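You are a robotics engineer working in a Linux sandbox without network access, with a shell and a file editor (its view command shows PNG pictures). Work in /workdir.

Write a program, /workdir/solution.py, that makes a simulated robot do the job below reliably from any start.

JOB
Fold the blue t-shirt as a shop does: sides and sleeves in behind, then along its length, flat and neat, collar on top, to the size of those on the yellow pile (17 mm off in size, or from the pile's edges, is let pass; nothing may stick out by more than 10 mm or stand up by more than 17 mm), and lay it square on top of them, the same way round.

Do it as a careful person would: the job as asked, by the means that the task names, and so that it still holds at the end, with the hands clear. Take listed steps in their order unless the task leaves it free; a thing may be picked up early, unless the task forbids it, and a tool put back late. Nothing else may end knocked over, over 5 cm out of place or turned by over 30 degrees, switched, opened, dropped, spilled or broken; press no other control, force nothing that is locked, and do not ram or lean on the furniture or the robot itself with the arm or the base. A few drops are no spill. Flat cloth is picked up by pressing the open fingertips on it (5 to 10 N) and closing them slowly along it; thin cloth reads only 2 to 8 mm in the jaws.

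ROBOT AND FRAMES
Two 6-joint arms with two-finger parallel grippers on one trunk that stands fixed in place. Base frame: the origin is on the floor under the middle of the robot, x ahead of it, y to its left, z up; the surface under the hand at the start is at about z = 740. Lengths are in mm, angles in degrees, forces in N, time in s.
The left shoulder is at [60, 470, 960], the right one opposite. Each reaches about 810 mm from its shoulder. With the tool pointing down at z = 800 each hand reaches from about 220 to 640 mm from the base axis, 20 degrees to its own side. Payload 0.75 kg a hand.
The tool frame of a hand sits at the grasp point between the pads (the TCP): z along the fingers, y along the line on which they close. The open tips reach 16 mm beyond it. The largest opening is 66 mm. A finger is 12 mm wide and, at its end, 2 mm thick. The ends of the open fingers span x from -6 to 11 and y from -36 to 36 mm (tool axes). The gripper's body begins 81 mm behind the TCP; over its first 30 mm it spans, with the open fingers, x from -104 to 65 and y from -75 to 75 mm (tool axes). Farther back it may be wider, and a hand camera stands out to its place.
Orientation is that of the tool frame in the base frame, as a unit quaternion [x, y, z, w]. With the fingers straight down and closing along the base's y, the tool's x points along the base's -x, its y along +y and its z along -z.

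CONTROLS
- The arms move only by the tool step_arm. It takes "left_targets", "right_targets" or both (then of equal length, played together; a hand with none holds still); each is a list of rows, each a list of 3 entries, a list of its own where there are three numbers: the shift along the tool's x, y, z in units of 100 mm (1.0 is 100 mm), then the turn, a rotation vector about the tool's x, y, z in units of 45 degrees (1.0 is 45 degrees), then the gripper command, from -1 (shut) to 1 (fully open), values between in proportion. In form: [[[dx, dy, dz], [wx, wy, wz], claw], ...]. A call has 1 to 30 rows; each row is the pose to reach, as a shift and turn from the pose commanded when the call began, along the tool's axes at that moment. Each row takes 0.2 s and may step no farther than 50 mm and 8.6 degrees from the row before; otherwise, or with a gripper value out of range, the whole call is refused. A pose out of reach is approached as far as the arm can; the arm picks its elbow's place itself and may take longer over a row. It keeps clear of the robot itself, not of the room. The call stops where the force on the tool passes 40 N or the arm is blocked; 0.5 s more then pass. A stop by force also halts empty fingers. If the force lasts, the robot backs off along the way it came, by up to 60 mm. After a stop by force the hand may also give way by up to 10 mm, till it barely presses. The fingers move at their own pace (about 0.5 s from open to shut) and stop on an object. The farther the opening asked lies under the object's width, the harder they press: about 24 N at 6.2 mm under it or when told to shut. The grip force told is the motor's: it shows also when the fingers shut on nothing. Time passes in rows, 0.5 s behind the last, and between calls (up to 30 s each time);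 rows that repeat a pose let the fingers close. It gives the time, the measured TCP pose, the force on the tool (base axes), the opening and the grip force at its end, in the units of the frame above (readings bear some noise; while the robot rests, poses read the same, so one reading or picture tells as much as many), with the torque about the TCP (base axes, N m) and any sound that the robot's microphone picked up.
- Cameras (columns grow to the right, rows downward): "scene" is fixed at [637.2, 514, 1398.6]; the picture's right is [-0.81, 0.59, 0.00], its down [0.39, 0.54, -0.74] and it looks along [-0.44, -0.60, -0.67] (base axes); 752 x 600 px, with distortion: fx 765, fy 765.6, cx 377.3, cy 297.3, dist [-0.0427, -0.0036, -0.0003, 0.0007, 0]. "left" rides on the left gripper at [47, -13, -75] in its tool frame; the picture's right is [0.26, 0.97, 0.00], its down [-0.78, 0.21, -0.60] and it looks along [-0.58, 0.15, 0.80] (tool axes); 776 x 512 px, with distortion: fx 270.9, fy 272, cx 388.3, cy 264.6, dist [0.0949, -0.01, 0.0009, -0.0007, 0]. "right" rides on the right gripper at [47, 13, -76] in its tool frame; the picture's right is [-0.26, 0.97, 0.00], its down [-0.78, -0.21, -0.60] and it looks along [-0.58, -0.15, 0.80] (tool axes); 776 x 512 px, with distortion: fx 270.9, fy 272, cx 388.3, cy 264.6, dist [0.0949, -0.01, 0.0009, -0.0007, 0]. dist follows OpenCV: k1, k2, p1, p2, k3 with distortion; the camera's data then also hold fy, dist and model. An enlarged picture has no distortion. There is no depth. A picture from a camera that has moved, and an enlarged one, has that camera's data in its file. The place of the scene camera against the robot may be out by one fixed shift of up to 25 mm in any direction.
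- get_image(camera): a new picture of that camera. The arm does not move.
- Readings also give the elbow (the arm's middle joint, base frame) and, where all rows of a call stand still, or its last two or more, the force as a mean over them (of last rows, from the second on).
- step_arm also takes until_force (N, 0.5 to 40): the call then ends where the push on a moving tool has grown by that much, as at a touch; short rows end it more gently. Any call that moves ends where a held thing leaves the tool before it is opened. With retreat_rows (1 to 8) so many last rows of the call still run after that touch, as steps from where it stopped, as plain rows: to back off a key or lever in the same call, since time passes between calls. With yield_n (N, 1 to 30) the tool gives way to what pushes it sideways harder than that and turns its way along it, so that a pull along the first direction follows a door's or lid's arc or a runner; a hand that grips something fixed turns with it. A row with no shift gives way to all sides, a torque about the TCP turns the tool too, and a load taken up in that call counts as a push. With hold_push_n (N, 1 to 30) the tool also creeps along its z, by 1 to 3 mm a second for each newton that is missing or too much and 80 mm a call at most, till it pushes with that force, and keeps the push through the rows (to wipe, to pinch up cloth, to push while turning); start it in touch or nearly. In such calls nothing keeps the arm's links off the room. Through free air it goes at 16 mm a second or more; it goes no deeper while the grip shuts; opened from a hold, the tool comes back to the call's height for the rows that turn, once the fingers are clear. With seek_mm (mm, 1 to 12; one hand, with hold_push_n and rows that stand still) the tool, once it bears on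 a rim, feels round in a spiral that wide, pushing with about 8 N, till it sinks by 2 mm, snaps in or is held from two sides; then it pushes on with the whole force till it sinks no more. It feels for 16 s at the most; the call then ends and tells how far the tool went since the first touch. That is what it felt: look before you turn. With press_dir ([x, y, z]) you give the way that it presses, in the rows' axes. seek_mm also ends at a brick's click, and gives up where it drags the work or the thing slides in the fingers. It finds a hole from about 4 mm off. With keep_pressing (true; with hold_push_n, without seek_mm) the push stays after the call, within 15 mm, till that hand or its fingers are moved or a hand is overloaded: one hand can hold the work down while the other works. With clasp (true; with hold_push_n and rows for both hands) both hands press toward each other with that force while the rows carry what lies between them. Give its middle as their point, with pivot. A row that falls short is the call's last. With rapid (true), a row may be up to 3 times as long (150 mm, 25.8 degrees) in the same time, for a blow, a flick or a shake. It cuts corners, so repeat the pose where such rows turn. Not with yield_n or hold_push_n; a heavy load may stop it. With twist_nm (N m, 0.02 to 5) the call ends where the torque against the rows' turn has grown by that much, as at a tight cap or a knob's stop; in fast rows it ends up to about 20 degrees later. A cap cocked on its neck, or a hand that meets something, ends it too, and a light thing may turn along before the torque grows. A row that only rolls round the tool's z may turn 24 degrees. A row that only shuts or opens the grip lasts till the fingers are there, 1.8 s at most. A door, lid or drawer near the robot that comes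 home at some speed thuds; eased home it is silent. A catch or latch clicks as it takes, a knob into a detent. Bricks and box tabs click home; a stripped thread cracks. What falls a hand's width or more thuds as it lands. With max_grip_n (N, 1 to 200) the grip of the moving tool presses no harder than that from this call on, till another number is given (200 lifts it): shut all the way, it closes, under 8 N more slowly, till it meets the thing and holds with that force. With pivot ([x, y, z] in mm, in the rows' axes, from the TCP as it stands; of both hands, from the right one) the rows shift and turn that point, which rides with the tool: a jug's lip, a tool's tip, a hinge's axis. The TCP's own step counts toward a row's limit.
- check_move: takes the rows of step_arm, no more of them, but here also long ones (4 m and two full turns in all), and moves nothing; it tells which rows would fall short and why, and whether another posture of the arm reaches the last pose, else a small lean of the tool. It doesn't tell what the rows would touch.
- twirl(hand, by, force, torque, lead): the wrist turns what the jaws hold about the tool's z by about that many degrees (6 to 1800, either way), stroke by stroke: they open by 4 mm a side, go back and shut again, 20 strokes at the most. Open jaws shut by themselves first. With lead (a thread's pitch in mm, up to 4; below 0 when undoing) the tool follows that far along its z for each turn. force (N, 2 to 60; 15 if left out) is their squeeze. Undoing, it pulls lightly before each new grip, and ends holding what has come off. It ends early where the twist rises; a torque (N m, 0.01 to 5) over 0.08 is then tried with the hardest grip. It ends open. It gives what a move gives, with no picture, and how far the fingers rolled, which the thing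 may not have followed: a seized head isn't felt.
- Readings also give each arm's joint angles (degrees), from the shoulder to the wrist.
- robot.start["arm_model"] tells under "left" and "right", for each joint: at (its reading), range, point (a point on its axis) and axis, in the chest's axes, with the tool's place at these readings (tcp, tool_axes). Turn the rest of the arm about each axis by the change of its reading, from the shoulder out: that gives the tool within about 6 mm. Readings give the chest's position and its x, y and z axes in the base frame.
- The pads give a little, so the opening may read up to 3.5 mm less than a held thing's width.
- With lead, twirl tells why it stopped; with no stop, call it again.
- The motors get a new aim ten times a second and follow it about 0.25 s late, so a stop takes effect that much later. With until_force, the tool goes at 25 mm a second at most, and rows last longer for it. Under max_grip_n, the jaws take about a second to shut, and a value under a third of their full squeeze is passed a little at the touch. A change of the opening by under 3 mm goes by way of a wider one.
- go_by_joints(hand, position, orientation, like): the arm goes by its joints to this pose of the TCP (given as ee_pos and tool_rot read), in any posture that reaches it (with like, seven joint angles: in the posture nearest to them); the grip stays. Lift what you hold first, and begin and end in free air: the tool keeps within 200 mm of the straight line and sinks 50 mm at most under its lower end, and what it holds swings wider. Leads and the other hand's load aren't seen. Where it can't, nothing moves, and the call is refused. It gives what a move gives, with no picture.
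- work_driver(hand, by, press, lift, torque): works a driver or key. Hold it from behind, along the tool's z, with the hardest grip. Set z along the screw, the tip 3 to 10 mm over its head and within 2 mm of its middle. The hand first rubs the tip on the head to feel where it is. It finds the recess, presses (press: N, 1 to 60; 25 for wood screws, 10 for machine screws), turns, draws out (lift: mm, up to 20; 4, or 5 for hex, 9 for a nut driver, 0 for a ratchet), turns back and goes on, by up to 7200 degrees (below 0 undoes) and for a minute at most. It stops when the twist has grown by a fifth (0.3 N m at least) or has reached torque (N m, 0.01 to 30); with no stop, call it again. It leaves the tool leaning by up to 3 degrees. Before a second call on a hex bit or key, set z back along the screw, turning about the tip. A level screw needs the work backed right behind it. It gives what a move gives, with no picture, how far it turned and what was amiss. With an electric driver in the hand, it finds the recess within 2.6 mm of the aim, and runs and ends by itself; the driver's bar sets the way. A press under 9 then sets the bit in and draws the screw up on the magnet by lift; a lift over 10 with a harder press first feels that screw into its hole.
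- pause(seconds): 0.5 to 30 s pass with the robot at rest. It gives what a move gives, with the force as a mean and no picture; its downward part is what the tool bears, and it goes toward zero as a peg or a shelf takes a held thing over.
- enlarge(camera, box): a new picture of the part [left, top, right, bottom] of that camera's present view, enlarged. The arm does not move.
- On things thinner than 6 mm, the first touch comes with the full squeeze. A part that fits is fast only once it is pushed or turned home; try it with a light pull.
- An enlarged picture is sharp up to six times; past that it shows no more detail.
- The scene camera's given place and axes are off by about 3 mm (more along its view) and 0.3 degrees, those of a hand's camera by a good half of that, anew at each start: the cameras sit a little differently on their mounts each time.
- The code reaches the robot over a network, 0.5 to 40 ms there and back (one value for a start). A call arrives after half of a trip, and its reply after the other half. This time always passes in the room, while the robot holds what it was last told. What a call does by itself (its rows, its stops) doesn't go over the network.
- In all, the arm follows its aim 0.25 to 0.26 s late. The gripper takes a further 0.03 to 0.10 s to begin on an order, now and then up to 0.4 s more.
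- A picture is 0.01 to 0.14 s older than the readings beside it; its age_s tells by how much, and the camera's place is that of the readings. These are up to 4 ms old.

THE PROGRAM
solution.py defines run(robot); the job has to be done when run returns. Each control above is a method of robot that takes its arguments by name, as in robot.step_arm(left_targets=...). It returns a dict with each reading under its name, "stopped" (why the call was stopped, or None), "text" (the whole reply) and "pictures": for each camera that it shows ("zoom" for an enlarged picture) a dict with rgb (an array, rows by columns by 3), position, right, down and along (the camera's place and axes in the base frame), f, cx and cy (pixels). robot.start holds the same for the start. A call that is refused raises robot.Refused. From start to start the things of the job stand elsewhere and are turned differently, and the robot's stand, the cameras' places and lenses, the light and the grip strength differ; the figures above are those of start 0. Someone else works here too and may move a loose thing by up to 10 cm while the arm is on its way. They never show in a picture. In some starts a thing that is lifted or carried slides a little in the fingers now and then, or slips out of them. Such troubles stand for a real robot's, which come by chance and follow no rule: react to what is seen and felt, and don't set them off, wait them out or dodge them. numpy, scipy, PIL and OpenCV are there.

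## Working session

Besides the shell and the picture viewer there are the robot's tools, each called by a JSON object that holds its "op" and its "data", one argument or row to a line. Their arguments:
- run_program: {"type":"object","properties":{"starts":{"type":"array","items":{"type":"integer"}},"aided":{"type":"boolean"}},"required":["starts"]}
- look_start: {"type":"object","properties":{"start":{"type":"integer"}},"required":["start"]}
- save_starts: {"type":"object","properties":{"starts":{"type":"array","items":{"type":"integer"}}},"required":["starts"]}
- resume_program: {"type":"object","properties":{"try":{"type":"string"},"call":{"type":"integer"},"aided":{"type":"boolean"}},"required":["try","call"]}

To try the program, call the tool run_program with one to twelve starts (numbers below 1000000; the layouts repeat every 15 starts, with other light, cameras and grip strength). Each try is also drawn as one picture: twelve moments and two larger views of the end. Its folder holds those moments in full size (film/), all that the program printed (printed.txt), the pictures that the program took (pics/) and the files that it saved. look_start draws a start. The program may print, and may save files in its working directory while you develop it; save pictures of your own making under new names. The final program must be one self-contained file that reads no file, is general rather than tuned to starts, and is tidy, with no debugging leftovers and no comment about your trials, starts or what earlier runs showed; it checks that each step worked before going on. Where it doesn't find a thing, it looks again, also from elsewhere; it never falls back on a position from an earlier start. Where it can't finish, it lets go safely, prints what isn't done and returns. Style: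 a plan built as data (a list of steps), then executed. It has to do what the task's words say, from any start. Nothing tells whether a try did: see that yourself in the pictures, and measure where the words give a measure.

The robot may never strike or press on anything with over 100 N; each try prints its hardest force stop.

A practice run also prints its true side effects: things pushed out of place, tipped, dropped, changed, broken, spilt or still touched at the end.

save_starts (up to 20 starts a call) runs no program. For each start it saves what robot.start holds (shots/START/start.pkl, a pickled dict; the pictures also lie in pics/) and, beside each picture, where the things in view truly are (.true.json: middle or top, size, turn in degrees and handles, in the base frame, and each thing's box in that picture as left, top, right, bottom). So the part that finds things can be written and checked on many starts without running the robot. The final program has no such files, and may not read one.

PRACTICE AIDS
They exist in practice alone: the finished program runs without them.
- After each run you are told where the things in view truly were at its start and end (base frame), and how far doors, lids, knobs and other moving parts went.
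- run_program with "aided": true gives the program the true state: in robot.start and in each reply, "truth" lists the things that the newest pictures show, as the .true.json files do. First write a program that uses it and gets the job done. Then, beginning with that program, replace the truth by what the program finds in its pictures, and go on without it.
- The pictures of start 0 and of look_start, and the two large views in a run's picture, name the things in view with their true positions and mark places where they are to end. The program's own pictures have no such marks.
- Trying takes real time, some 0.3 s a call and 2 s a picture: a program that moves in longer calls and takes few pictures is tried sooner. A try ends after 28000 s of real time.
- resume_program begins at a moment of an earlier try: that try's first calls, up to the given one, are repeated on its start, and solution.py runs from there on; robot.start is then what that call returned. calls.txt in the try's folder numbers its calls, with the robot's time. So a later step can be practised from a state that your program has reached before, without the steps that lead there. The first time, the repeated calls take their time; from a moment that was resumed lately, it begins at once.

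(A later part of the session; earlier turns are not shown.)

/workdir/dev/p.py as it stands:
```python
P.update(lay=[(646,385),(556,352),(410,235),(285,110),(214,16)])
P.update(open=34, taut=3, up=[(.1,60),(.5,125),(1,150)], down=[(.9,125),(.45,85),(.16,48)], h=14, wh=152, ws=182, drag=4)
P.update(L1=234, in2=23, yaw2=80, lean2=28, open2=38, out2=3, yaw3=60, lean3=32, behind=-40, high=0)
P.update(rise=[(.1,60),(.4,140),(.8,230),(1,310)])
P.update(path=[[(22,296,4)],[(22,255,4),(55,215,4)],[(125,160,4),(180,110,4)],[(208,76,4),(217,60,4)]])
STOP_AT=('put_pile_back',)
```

View /workdir/view/a.png

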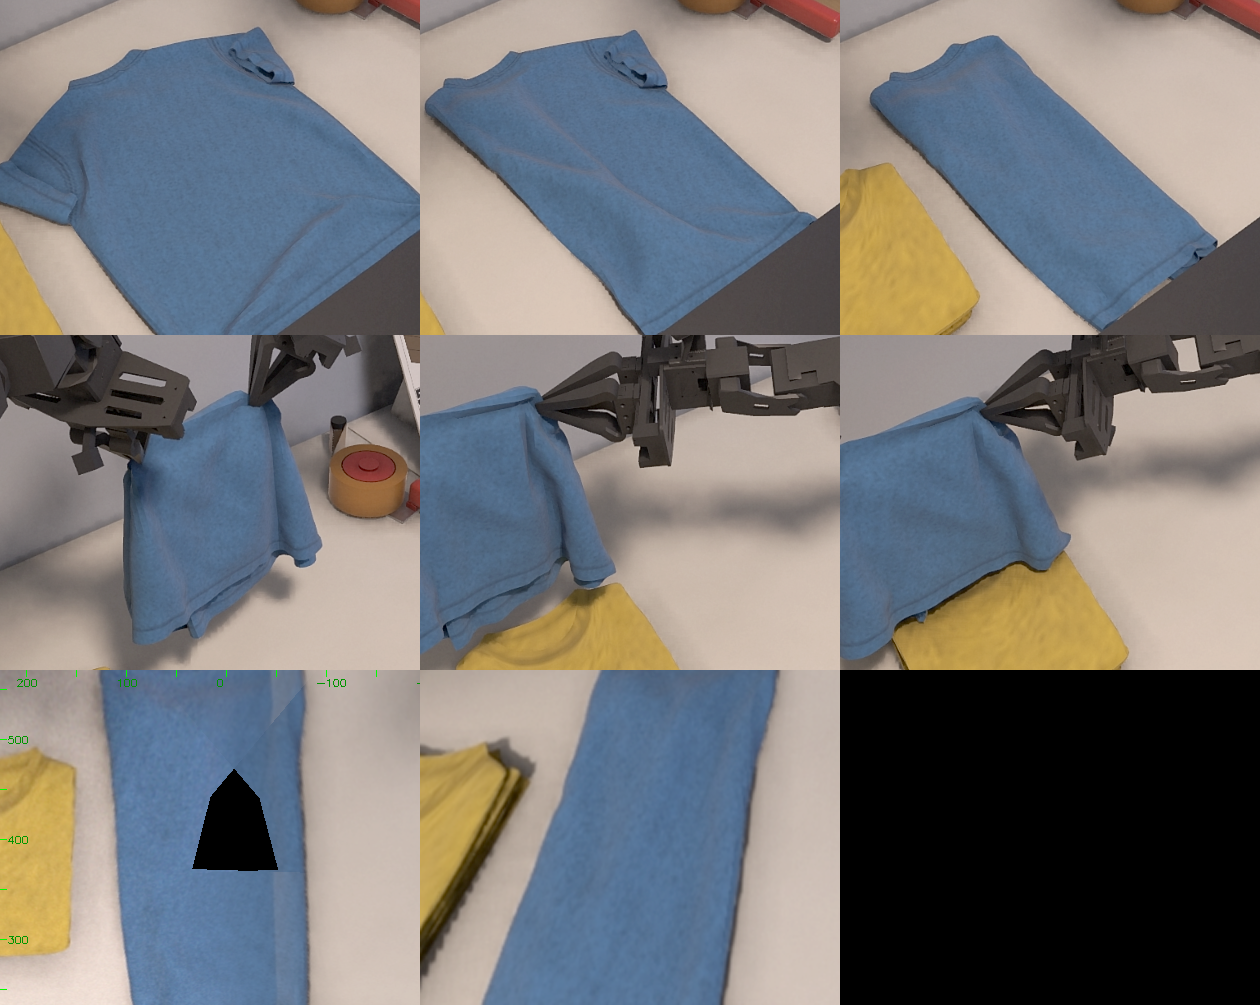

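```bash
cd /workdir && ls && wc -l src/*.py dev/p.py && cat src/e_steps.py
```

```text
build.py
dev
old
pics
runs
shots
solution.py
src
start0
view
  191 src/a_geometry.py
  161 src/b_arms.py
  257 src/c_vision.py
  193 src/d_skills.py
  319 src/e_steps.py
   70 src/f_plan.py
    6 dev/p.py
 1197 total

# ---------------------------------------------------------------- steps

class Job:
    """What the steps hand on to one another."""

    def __init__(self, robot):
        self.arms = Arms(robot)
        self.pile = None
        self.pile_shift = np.zeros(2)
        self.near_edge = self.left_edge = self.right_bound = None
        self.middle = 0.0
        self.line = 0.0
        self.first_pinch = None
        self.holder = None
        self.held_by_tip = False
        self.hem_hand = None
        self.span = None


def calibrate(job):
    arms, views = job.arms, {hand: [] for hand in HANDS}
    for hand in HANDS:
        arms.take_aim(hand)
    for x, y, z, yaw, lean in ((330, 300, 1100, 0, 0), (420, 340, 1130, 65, 45), (400, 300, 1000, 20, 15),
                               (330, 260, 970, -65, 15), (330, 280, 1100, -95, 30)):
        arms.swing({hand: (mirrored(hand, x, y, z), tool(SIDE[hand] * yaw, lean)) for hand in HANDS}, jaws=OPEN)
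        for hand in HANDS:
            views[hand].append(arms.look(hand))
    for hand in HANDS:
        arms.zero[hand] = joint_zeros(views[hand])
    job.pile = pile_outline(views["left"])
    job.right_bound = right_bound(views["left"] + views["right"], job.pile.points[:, 1].min() - 80)
    job.near_edge, job.left_edge = table_edges(views["left"] + views["right"], job.pile)
    log('zero', arms.zero, 'bound', job.right_bound, job.near_edge, job.left_edge, job.pile.centre)  #dbg


def make_room(job):
    """Slide the pile to the left if it stands where the shirt is to be folded, and choose the line for that."""
    pile = find_pile(job)
    shift = min(150 - pile.points[:, 1].min(), job.left_edge - 68 - pile.centre[1])
    if shift > 25:
        move_pile(job, (0, shift))
    left = job.pile.points[:, 1].min()
    job.middle = np.clip(max((job.right_bound + left) / 2, left - 260), -120, 60)
    job.line = np.clip(left - 200, -60, 15)
    log('lane', job.middle, job.line)  #dbg


def lift(job, hand):
    """Raise one hand with its cloth towards the middle of the lane."""
    arms = job.arms
    above = at((arms.place(hand)[:2] + (440, job.middle / 2)) / 2, 1080)
    arms.trace([arms.shifted({hand: 70 * UP}), {hand: (above, leaned(hand, above, tool(bearing(hand, above)), 30))}])


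def put_down(job):
    hand, arms = job.holder, job.arms
    lift(job, hand)
    arms.trace([{hand: carrying(hand, at((430, job.middle), 860), tool(bearing(hand, (430, job.middle))))}])
    let_go(arms, [hand], OPEN)


def pick_up(job):
    arms = job.arms
    if job.first_pinch:
        (hand, spot), heights, job.first_pinch = job.first_pinch, [TABLE], None
    else:
        views = overlook(arms, job.middle)
        depth = ndimage.distance_transform_edt(shirt_map(views, TABLE + 25))
        inner = GRID[depth > 0.6 * depth.max()]
        spot = inner[np.linalg.norm(inner - (400, 0), axis=1).argmin()]
        hand, heights = "left" if spot[1] > 0 else "right", [TABLE + 25, TABLE]
    arms.swing({OTHER[hand]: rest_pose(OTHER[hand])})
    for z in heights:
        if pinch(arms, {hand: (at(spot, z), pinch_axes(hand, at(spot, z)), 50)}, press=z == TABLE):
            break
    check_hold(arms, [hand])
    lift(job, hand)
    job.holder, job.held_by_tip, job.hem_hand = hand, False, None


def take_diagonal(job):
    """From tip to lowest tip, until the hands hold a hem corner and the opposite sleeve."""
    arms = job.arms
    depths = itertools.cycle((2, -22, 14))
    depth = next(depths)
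    for _ in range(7):
        hang(arms, job.holder)
        span = grab_lowest(arms, job.holder, depth)
        log('span', span)  #dbg
        if span is None:
            depth = next(depths)
            continue
        depth = 2
        points = {hand: np.array([470, job.middle / 2 + SIDE[hand] * max(span - 50, 240) / 2, 1230]) for hand in HANDS}
        arms.swing({hand: (point, leaned(hand, point, tool(bearing(hand, point)), 40)) for hand, point in points.items()})
        check_hold(arms)
        if job.held_by_tip and span > 420:
            job.span = span
            return
        arms.shift({job.holder: 20 * UP}, 40, jaws=OPEN)
        job.holder, job.held_by_tip, job.hem_hand = OTHER[job.holder], True, None
    put_down(job)
    raise Setback("the shirt does not hang out to its full length")


def take_sleeves(job):
    """Lay the loose sleeve on the table and change the hem corner for it: it lies on that corner's side."""
    arms = job.arms

    def station(x, z):
        return abreast(x, job.middle, z, job.span - 20, 50 if x > 450 else 70, 15 if x > 450 else 0)

    arms.trace([station(520, 1140)], rest=3)
    arms.trace([station(515, 1080), station(400, 920), station(325, 860), station(285, 835)], 160)
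    check_hold(arms)
    hand = job.hem_hand or job.holder
    let_go(arms, [hand])
    point = np.array([400, job.middle + SIDE[hand] * 200, 1150])
    arms.swing({hand: (point, leaned(hand, point, tool(-25 * SIDE[hand], 12)))}, jaws=OPEN)
    view = arms.look(hand)
    points = GRID[shirt_map([view])]
    points = points[SIDE[hand] * (points[:, 1] - job.middle) > -170]
    tip = outermost(points, heading(0), 12)
    log('far tip', hand, tip - (0, job.middle))  #dbg
    if SIDE[hand] * (tip[1] - job.middle) < 0:
        job.holder = job.hem_hand = OTHER[hand]
        lift(job, job.holder)
        return take_diagonal
    tip = outermost(points, heading(15 * SIDE[hand]))
    outward = angle_of(tip - points[np.linalg.norm(points - tip, axis=1) < 50].mean(0))
    spot = at(tip - 14 * heading(outward), TABLE)
    pinch(arms, {hand: (spot, pinch_axes(hand, spot, outward, 1.5), 44)})
    check_hold(arms)
    arms.shift({hand: 80 * UP for hand in HANDS})


def lay_by_sleeves(job):
    """Spread the hem out, away from the robot."""
    arms = job.arms

    def station(x, z):
        return abreast(x, job.middle, z, 400, 50 if x > 450 else 70, 15 if x > 450 else 0)

    arms.trace([station(430, 1100), station(515, 1170)], rest=4)
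    arms.trace([station(510, 1100), station(380, 935), station(315, 870), station(280, 825)], 160)
    check_hold(arms)
    let_go(arms, HANDS)


def turn_over(job, hem_middle, ahead):
    """Begin again with a hand across the shirt, which ends with the other face up."""
    hand = "left" if hem_middle[1] > 0 else "right"
    job.first_pinch = hand, hem_middle - 70 * heading(ahead) - 100 * heading(ahead + 90 * SIDE[hand])
    return pick_up


def take_hem(job):
    """Pinch both hem corners, provided that the front lies down."""
    arms = job.arms
    views = overlook(arms, job.middle)
    mask = shirt_map(views)
    points = GRID[mask]
    points = points[points[:, 0] > points[:, 0].max() - 130]
    corners = {hand: outermost(points, heading(40 * SIDE[hand])) for hand in HANDS}
    across, middle = corners["left"] - corners["right"], (corners["left"] + corners["right"]) / 2
    ahead = angle_of(across) - 90
    peek(arms, 'spread'); log('hem', corners, length(across), ahead, 'print', print_area(views, mask))  #dbg
    if not 270 < length(across) < 350 or abs(ahead) > 30:
        raise Setback("the hem does not lie spread out")
    if print_area(views, mask) > 150:
        return turn_over(job, middle, ahead)
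    outward = {hand: ahead + 45 * SIDE[hand] for hand in HANDS}
    spots = {hand: at(corners[hand] - 8 * heading(outward[hand]), TABLE) for hand in HANDS}
    pinch(arms, {hand: (spots[hand], pinch_axes(hand, spots[hand], outward[hand]), 34) for hand in HANDS},
          closer_tip(outward, 8))
    check_hold(arms)
    job.span = length(fingertips(arms, "left") - fingertips(arms, "right"))
    arms.shift({hand: 70 * UP for hand in HANDS})


def lay_flat(job):
    """Let the collar touch down far away and draw the shirt flat towards the robot, front up."""
    arms = job.arms
    on = np.clip(job.near_edge - 225, 0, 25)

    def station(x, height):
        return abreast(x + on, job.line, TABLE + 32 + height, job.span + 14, 60 if x < 500 else 45)

    arms.trace([station(460, 250), station(560, 470), station(644, 470)], rest=4)
    peek(arms, 'hang')  #dbg
    arms.trace([station(x, height) for x, height in P['lay']], 140)
    check_hold(arms)
    let_go(arms, HANDS)


def survey(job):
    """The shirt as it lies with its hem towards the robot, and the area of its print."""
    views = overlook(job.arms, job.line)
    mask = shirt_map(views)
    shirt = Outline(mask, 0)
    peek(job.arms, 'flat'); log('flat', shirt.near, shirt.size, 'collar', shirt.collar(shirt.middle(40, 80)), print_area(views, mask), 'left', [round(shirt.edge('left', a, a + 20)) for a in range(30, 390, 50)], 'right', [round(shirt.edge('right', a, a + 20)) for a in range(30, 390, 50)])  #dbg
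    return shirt, print_area(views, mask)


def tuck_side(job, shirt, hand, hem, shoulder, drag):
    """Lift the shirt by a line from hem to shoulder so that its side hangs, and lay it down with the side beneath."""
    arms, near = job.arms, OTHER[hand]
    spots = {hand: at(shirt.point(shirt.ends(shoulder)[1] - 16, shoulder), TABLE),
             near: at(shirt.point(max(shirt.ends(hem)[0] + 24, job.near_edge + 12 - shirt.near), hem), TABLE)}
    ahead = angle_of(spots[hand] - spots[near])
    axes = {hand: pinch_axes(hand, spots[hand], ahead + 90, 0.4),
            near: leaned(near, spots[near] + 10 * UP, tool(ahead, -12), 0, 590)}
    log('tuck', spots, drag)  #dbg
    pinch(arms, {each: (spots[each], axes[each], P['open']) for each in HANDS})
    log('widths', [arms.reading[h + '_width'] for h in HANDS])  #dbg
    check_hold(arms)
    taut = {hand: P['taut'], near: -P['taut']}

    def station(out, height, on=0.0):
        return {each: carrying(each, spots[each] + (taut[each] + on, SIDE[hand] * out, height), axes[each], 582)
                for each in HANDS}

    forward_reach, side_reach = np.abs(spots[hand] - SHOULDER[hand])[:2]
    inward = min(135, np.sqrt(768 ** 2 - forward_reach ** 2) - side_reach)
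    arms.trace([station(-part * inward, height) for part, height in P['up']], 120, rest=2)
    peek(arms, 'up')  #dbg
    arms.trace([station(-part * inward, height) for part, height in P['down']], 100)
    arms.trace([arms.trued(station(drag, P['h'], np.clip(job.near_edge + 22 - spots[near][0], 0, 15)))], 70)
    check_hold(arms)
    let_go(arms, HANDS)


def tuck_left(job):
    shirt, printed = survey(job)
    middle = shirt.middle(40, 80)
    if printed < P.get('print', 600):
        return turn_over(job, shirt.point(0, middle), 180)
    tuck_side(job, shirt, "left", middle + P['wh'] / 2 - 8, shirt.collar(middle) + P['ws'] / 2 - 8, P['drag'])


def tuck_right(job):
    shirt, _ = survey(job)
    hem, shoulder = shirt.edge("left", 30, 70), shirt.edge("left", 340, 380)
    excess = max(hem, shoulder) + 22 - (job.pile.points[:, 1].min() + pile_way(job.pile))
    tuck_side(job, shirt, "right", hem - P['wh'] + 8, shoulder - P['ws'] + 8, max(excess, P['drag']))
    job.line -= max(excess, 0)


def find_pile(job):
    job.pile = pile_outline(view_pile(job.arms, job.pile.centre))
    log('pile', job.pile.centre, job.pile.ahead, job.pile.size); peek(job.arms, 'pile')  #dbg
    return job.pile


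def move_pile(job, shift):
    before = job.pile.centre
    push_pile(job.arms, before, job.pile.ahead, shift)
    job.pile_shift = job.pile_shift + find_pile(job).centre - before


def pile_way(pile):
    """How far the pile has to go along y for the right hand to reach over its far end."""
    reach = pile.centre + np.array([100, -70]) @ pile.axes - SHOULDER["right"][:2]
    return 0.0 if length(reach) < 785 else np.sqrt(775 ** 2 - reach[0] ** 2) - reach[1]


def draw_pile_near(job):
    job.arms.swing({"right": rest_pose("right")})
    find_pile(job)
    for _ in range(2):
        if pile_way(job.pile):
            move_pile(job, (0, pile_way(job.pile)))


def lay_on_pile(job):
    """Raise the strip across its middle, take it behind the pile and draw it over the far edge, which turns the hem under.

    The shoulders never leave the surface, so the sleeves stay in.
    """
    arms, pile = job.arms, job.pile
    strip, _ = survey(job)
    strip.straighten((40, 80), (300, 360))
    grip = strip.size[0] - P['L1']
    line, half = strip.middle(grip - 20, grip + 20), strip.width(grip - 20, grip + 20) / 2 - P['in2']
    pinch(arms, {hand: (at(strip.point(grip, line + SIDE[hand] * half), TABLE),
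                        sideways(hand, strip.ahead, P['yaw2'], P['lean2'], 0), P['open2']) for hand in HANDS})
    log('widths', [arms.reading[h + '_width'] for h in HANDS])  #dbg
    check_hold(arms)

    def station(middle, ahead, height):
        grips = {hand: at(middle + SIDE[hand] * (half + P['out2']) * heading(ahead + 90), TABLE + height) for hand in HANDS}
        yaws = {hand: max(P['yaw3'], SIDE[hand] * (ahead - bearing(hand, grips[hand]))) for hand in HANDS}
        return {hand: carrying(hand, grips[hand], sideways(hand, ahead, yaws[hand], P['lean3'], 0), 586) for hand in HANDS}

    def over(back, height, aside=0):
        return arms.trued(station(pile.centre + np.array([PACKET[0] / 2 - back, aside]) @ pile.axes, pile.ahead, height))

    start, corner = strip.point(grip, line), pile.centre + np.array([PACKET[0] / 2, -PACKET[1] / 2]) @ pile.axes
    behind = ((corner - start) @ strip.axes[0] + P['behind']) * strip.axes[0]
    arms.trace([station(start + part * behind, strip.ahead, height) for part, height in P['rise']], 110)
    if P['high']: arms.trace([arms.trued(station(start + behind, strip.ahead, P['high']))], 60)
    peek(arms, 'hung')  #dbg
    for k, part in enumerate(P['path']):
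        arms.trace([over(*stop) for stop in part], 70)
        peek(arms, k)  #dbg
    check_hold(arms)
    let_go(arms, HANDS, 40)
    arms.swing({"right": rest_pose("right")})
    arms.swing({'right': (np.array([pile.centre[0] - 60, pile.centre[1] - 240, 850]), tool(70, 62))}); arms.look('right'); arms.swing({'right': rest_pose('right')})  #dbg
    done = Outline(shirt_map(view_pile(arms, pile.centre), TABLE + PILE_HEIGHT + 14), pile.ahead)  #dbg
    log('done', done.centre - pile.centre, done.size, 'widths', [round(done.width(a, a + 10)) for a in range(15, 210, 45)]); peek(arms, 'done')  #dbg


def put_pile_back(job):
    if length(job.pile_shift) > 12:
        push_pile(job.arms, job.pile.centre, job.pile.ahead, -job.pile_shift)
        view_pile(job.arms, job.pile.centre - job.pile_shift); peek(job.arms, 'back')  #dbg
```

```bash
cd /workdir && cat src/d_skills.py src/f_plan.py dev/p.py
```

```text
# ---------------------------------------------------------------- skills

def mirrored(hand, x, y, z):
    return np.array([x, SIDE[hand] * y, z], float)


def rest_pose(hand):
    return mirrored(hand, 330, 300, 1100), tool()


def overlook(arms, lane):
    """Pictures of the table round the lane from both hands."""
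    views = []
    for x, lean in ((385, 10), (290, 0)):
        points = {hand: mirrored(hand, x, max(SIDE[hand] * lane + 170, 130), 1180) for hand in HANDS}
        arms.swing({hand: (point, leaned(hand, point, tool(-20 * SIDE[hand], lean))) for hand, point in points.items()},
                   jaws=OPEN)
        views += [arms.look(hand) for hand in HANDS]
    return views


def fingertips(arms, hand):
    point, axes = arms.pose(hand)
    return point + FINGERTIP * axes[:, 2]


def shut(arms, hands, rows=5):
    """Close the jaws slowly; whether each hand has got cloth. A layer that pops out of them stops the move."""
    for parts in (np.linspace(1, 0, rows + 1)[1:], [0, 0]):
        try:
            arms.play({hand: [(arms.sent[hand] + arms.zero[hand], arms.jaws[hand] * part) for part in (*parts, 0)]
                       for hand in hands})
            break
        except Setback:
            continue
    return all(arms.holds(hand) for hand in hands)


def pinch(arms, grips, refine=None, press=True):
    """Pinch flat cloth. grips: {hand: (spot for the fingertips, tool axes, opening)}.

    refine(hand, view, spot) gives a better spot from a close look.
    """
    spots = {hand: np.array(grip[0], float) for hand, grip in grips.items()}
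    arms.swing({hand: (spot - FINGERTIP * axes[:, 2] + 75 * UP, axes) for hand, (spot, axes, _) in grips.items()},
               jaws=OPEN)
    arms.shift({hand: -35 * UP for hand in grips}, 120)
    if refine:
        spots = {hand: at(refine(hand, arms.look(hand), spot[:2]), spot[2]) for hand, spot in spots.items()}
    misses = {hand: spots[hand] + 40 * UP - fingertips(arms, hand) for hand in grips}
    arms.shift({hand: miss + 15 * UP for hand, miss in misses.items()}, jaws={h: g[2] for h, g in grips.items()})
    arms.shift({hand: -51 * UP for hand in grips}, 120)
    for _ in range(9 if press else 0):
        loose = [hand for hand in grips if arms.lift_force(hand) < 8 or fingertips(arms, hand)[2] > spots[hand][2] + 20]
        if not loose:
            break
        arms.shift({hand: -4 * UP for hand in loose})
    log('pinch miss', {h: fingertips(arms, h) - spots[h] for h in grips})  #dbg
    return shut(arms, list(grips))


def let_go(arms, hands, opening=28):
    """Open a little and draw the fingers straight back, then up."""
    arms.shift({hand: 2 * UP for hand in hands}, 5, jaws=opening, ease=False)
    back = {hand: -35 * arms.aim(hand)[1][:, 2] for hand in hands}
    back = {hand: way if reaches(hand, arms.aim(hand)[0] + way, arms.aim(hand)[1], 605) else way / 4 + 25 * UP
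            for hand, way in back.items()}
    arms.trace([arms.shifted(back), arms.shifted({hand: 2 * back[hand] + 40 * UP for hand in hands})], 150)


def check_hold(arms, hands=HANDS):
    if not all(arms.holds(hand) for hand in hands):
        raise Setback("the cloth slipped out of the fingers")


def abreast(x, y, z, spacing, yaw, least=0):
    """Poses of both hands side by side, turned towards each other by yaw."""
    points = {hand: np.array([x, y + SIDE[hand] * spacing / 2, z]) for hand in HANDS}
    return {hand: (point, leaned(hand, point, tool(-yaw * SIDE[hand]), least)) for hand, point in points.items()}


def carrying(hand, grip, upright, limit=570):
    """The pose that holds pinched cloth at a point, leaned no more than needed."""
    axes = leaned(hand, grip - GRIP_DEPTH * upright[:, 2] / 2, upright, 0, limit)
    return grip - GRIP_DEPTH * axes[:, 2], axes


def level_pose(hand, point, lean=80):
    return point, tool(bearing(hand, point), lean)


def hang(arms, holder):
    """Hold the shirt up high by one hand, the other out of its way."""
    free = OTHER[holder]
    arms.swing({holder: level_pose(holder, mirrored(holder, 420, 20, 1390), 86),
                free: level_pose(free, mirrored(free, 400, 290, 1020), 70)},
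               jaws={holder: SHUT, free: OPEN}, rest=4)
    check_hold(arms, [holder])


def grab_lowest(arms, holder, depth):
    """Take the hanging shirt's lowest tip with the free hand; gives the length of cloth between the hands."""
    hand = OTHER[holder]

    def before(target):
        point, axes = level_pose(hand, target)
        return point - 140 * axes[:, 2] - 10 * UP, axes

    arms.swing({hand: before(at(arms.place(holder), 925))}, jaws=OPEN)
    for _ in range(3):
        top, front = arms.place(holder), arms.look(hand)
        points = hanging_cloth([front], top)
        tip = lowest(points[np.abs((points - top)[:, :2] @ heading(bearing(hand, top))) < 12])
        if tip[2] < 955 or top[2] < 1180:
            break
        arms.swing({holder: level_pose(holder, at(top, max(1170, top[2] + 915 - tip[2])))}, 150, rest=2)
    aside = at(tip + mirrored(hand, 10, 240, 0), max(tip[2], 850) + 65)
    arms.swing({hand: (aside, tool(bearing(hand, aside) - 38 * SIDE[hand], 78))})
    side = arms.look(hand)
    tip = lowest(hanging_cloth([front, side], top))
    log('tip', tip)  #dbg
    if tip[2] < 845:
        raise Setback("the tip hangs too low to be taken")
    arms.swing({hand: before(tip + 22 * UP)}, jaws=OPEN)
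    tip = lowest(hanging_cloth([side, arms.look(hand)], top))
    log('tip', tip)  #dbg
    axes = arms.aim(hand)[1]
    target = tip + 22 * UP + depth * axes[:, 2] + arms.aim(hand)[0] - arms.place(hand)
    arms.trace([{hand: (target - 70 * axes[:, 2], axes)}, {hand: (target, axes)}], 130)
    if shut(arms, [hand], 3):
        return length(arms.place(hand) - top)
    arms.shift({hand: -110 * axes[:, 2]}, jaws=OPEN)
    return None


def closer_tip(outward, inside, radius=36):
    """A refine for pinch: the spot so far inside the tip of the cloth that points outward."""
    def refine(hand, view, spot):
        direction = heading(outward[hand])
        span = np.arange(-radius, radius + 1.0)
        offsets = np.stack(np.meshgrid(span, span), -1).reshape(-1, 2)
        points = spot + inside * direction + offsets[np.linalg.norm(offsets, axis=1) < radius]
        value, _ = view.sample(view.cloth(), np.column_stack([points, np.full(len(points), TABLE + 5)]))
        if (value > 0.5).sum() < 40:
            return spot
        log('closer', hand, outermost(points[value > 0.5], direction) - inside * direction - spot)  #dbg
        return outermost(points[value > 0.5], direction) - inside * direction
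    return refine



def held(tips, axes):
    return tips - FINGERTIP * axes[:, 2], axes


def view_pile(arms, near):
    """Pictures of the pile from above its near corners."""
    views = []
    for aside in (-75, 45):
        point = np.array([np.clip(near[0] - 70, 300, 440), near[1] + aside, 1140])
        arms.swing({"left": (point, leaned("left", point, tool()))}, jaws=OPEN)
        views.append(arms.look("left"))
    return views


def pushing_pose(start, end, normal):
    """A hand, its tool axes and its opening for a push along the table from start to end."""
    choices = itertools.product(HANDS, range(-90, 91, 15), (30, 38, 46))
    for hand, swivel, lean in sorted(choices, key=lambda choice: abs(choice[1]) + choice[2]):
        natural = bearing(hand, start)
        axes = tool(natural + wrap(normal + swivel - natural, 180), lean, normal + swivel)
        if all(reaches(hand, *held(at(point, TABLE + height), axes), 580) for point in (start, end) for height in (5, 60)):
            return hand, axes, 12 if swivel else OPEN
    raise Setback("no hand can push the pile")


def push_pile(arms, centre, ahead, shift):
    """Slide the pile with the fingertips, pushing at its foot and through its middle."""
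    way = angle_of(shift)
    normal = way - wrap(way - ahead, 90)
    half = PACKET[round((normal - ahead) / 90) % 2] / 2 + 8
    touch = centre - heading(way) * half / heading(way - normal)[0]
    start, end = touch - 22 * heading(way), touch + shift + 5 * heading(way)
    hand, axes, opening = pushing_pose(start, end, normal)
    arms.swing({OTHER[hand]: rest_pose(OTHER[hand]), hand: carrying(hand, at(start, TABLE + 150), axes)}, jaws=opening)
    arms.trace([{hand: held(at(start, TABLE + 38), axes)}], 120)
    arms.shift({hand: at(start, TABLE + 13) - fingertips(arms, hand)}, 60)
    arms.shift({hand: at(end - start, 0)}, 50)
    log('pushed', hand, axes[:, 2], fingertips(arms, hand), end)  #dbg
    arms.trace([arms.shifted({hand: at(-20 * heading(way), 10)}),
                {hand: carrying(hand, at(end - 30 * heading(way), TABLE + 150), axes)}], 120)
    arms.swing({hand: rest_pose(hand)}, jaws=OPEN)

# ---------------------------------------------------------------- plan

PLAN = [
    ("find the joints' errors, the pile and the free part of the table", calibrate),
    ("make room for folding", make_room),
    ("pick the shirt up", pick_up),
    ("hold it by a hem corner and the opposite sleeve", take_diagonal),
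    ("hold it by both sleeves", take_sleeves),
    ("spread the hem out", lay_by_sleeves),
    ("hold it by both hem corners", take_hem),
    ("lay it flat, front up", lay_flat),
    ("fold the left side and sleeve in behind", tuck_left),
    ("fold the right side and sleeve in behind", tuck_right),
    ("bring the pile within reach of both hands", draw_pile_near),
    ("fold it along its length and lay it on the pile", lay_on_pile),
    ("slide the pile back to its place", put_pile_back),
]
MOST_STEPS = 90


def release(job, hands):
    arms = job.arms
    arms.shift({hand: 0 * UP for hand in hands}, jaws=OPEN, rest=2)
    low = [hand for hand in hands if arms.place(hand)[2] < 900]
    if low:
        arms.trace([{hand: carrying(hand, at(arms.place(hand), 920), arms.aim(hand)[1]) for hand in low}])
    arms.swing({hand: rest_pose(hand) for hand in hands})


def recover(job):
    """After a setback: let go of the shirt, but for one hand, and give the step to go on with."""
    arms = job.arms
    holding = [hand for hand in HANDS if arms.holds(hand)][:1]
    release(job, [hand for hand in HANDS if hand not in holding])
    if job.pile is None:
        return calibrate
    if not holding:
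        return make_room
    job.holder, job.held_by_tip, job.hem_hand = holding[0], False, None
    if job.pile_shift[1] > -15:
        lift(job, job.holder)
        return take_diagonal
    put_down(job)
    return make_room


def run(robot):
    job = Job(robot)
    actions = [action for _, action in PLAN]
    index, action = 0, calibrate
    if 'RESUME' in globals(): index = RESUME(job, actions); action = actions[index]  #dbg
    for _ in range(MOST_STEPS):
        log('=====', action.__name__, 'call', robot._n, 't', job.arms.reading.get('time'))  #dbg
        pickle.dump(({k: (vars(v) if k == 'pile' and v else v) for k, v in vars(job).items() if k != 'arms'}, dict({k: getattr(job.arms, k) for k in ('zero', 'sent', 'jaws')}, reading={k: v for k, v in job.arms.reading.items() if k != 'pictures'}), action.__name__), open('state_%d.pkl' % robot._n, 'wb'))  #dbg
        if action.__name__ in globals().get('STOP_AT', ()) or job.arms.reading.get('time', 0) > globals().get('T_MAX', 1e9): return  #dbg
        try:
            again = action(job)
        except Setback as setback:
            print(f"{PLAN[index][0]}: {setback}")
            log('SETBACK', setback); peek(job.arms, 'setback')  #dbg
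            job.setbacks = getattr(job, 'setbacks', 0) + 1  #dbg
            if job.setbacks > globals().get('SETBACKS', 0) or index >= globals().get('NO_RETRY', 99): return  #dbg
            action = recover
            continue
        index = actions.index(again) if again else index + 1
        if index == len(PLAN):
            log('===== end call', robot._n)  #dbg
            return
        action = actions[index]
P.update(lay=[(646,385),(556,352),(410,235),(285,110),(214,16)])
P.update(open=34, taut=3, up=[(.1,60),(.5,125),(1,150)], down=[(.9,125),(.45,85),(.16,48)], h=14, wh=152, ws=182, drag=4)
P.update(L1=234, in2=23, yaw2=80, lean2=28, open2=38, out2=3, yaw3=60, lean3=32, behind=-40, high=0)
P.update(rise=[(.1,60),(.4,140),(.8,230),(1,310)])
P.update(path=[[(22,296,4)],[(22,255,4),(55,215,4)],[(125,160,4),(180,110,4)],[(208,76,4),(217,60,4)]])
STOP_AT=('put_pile_back',)
```

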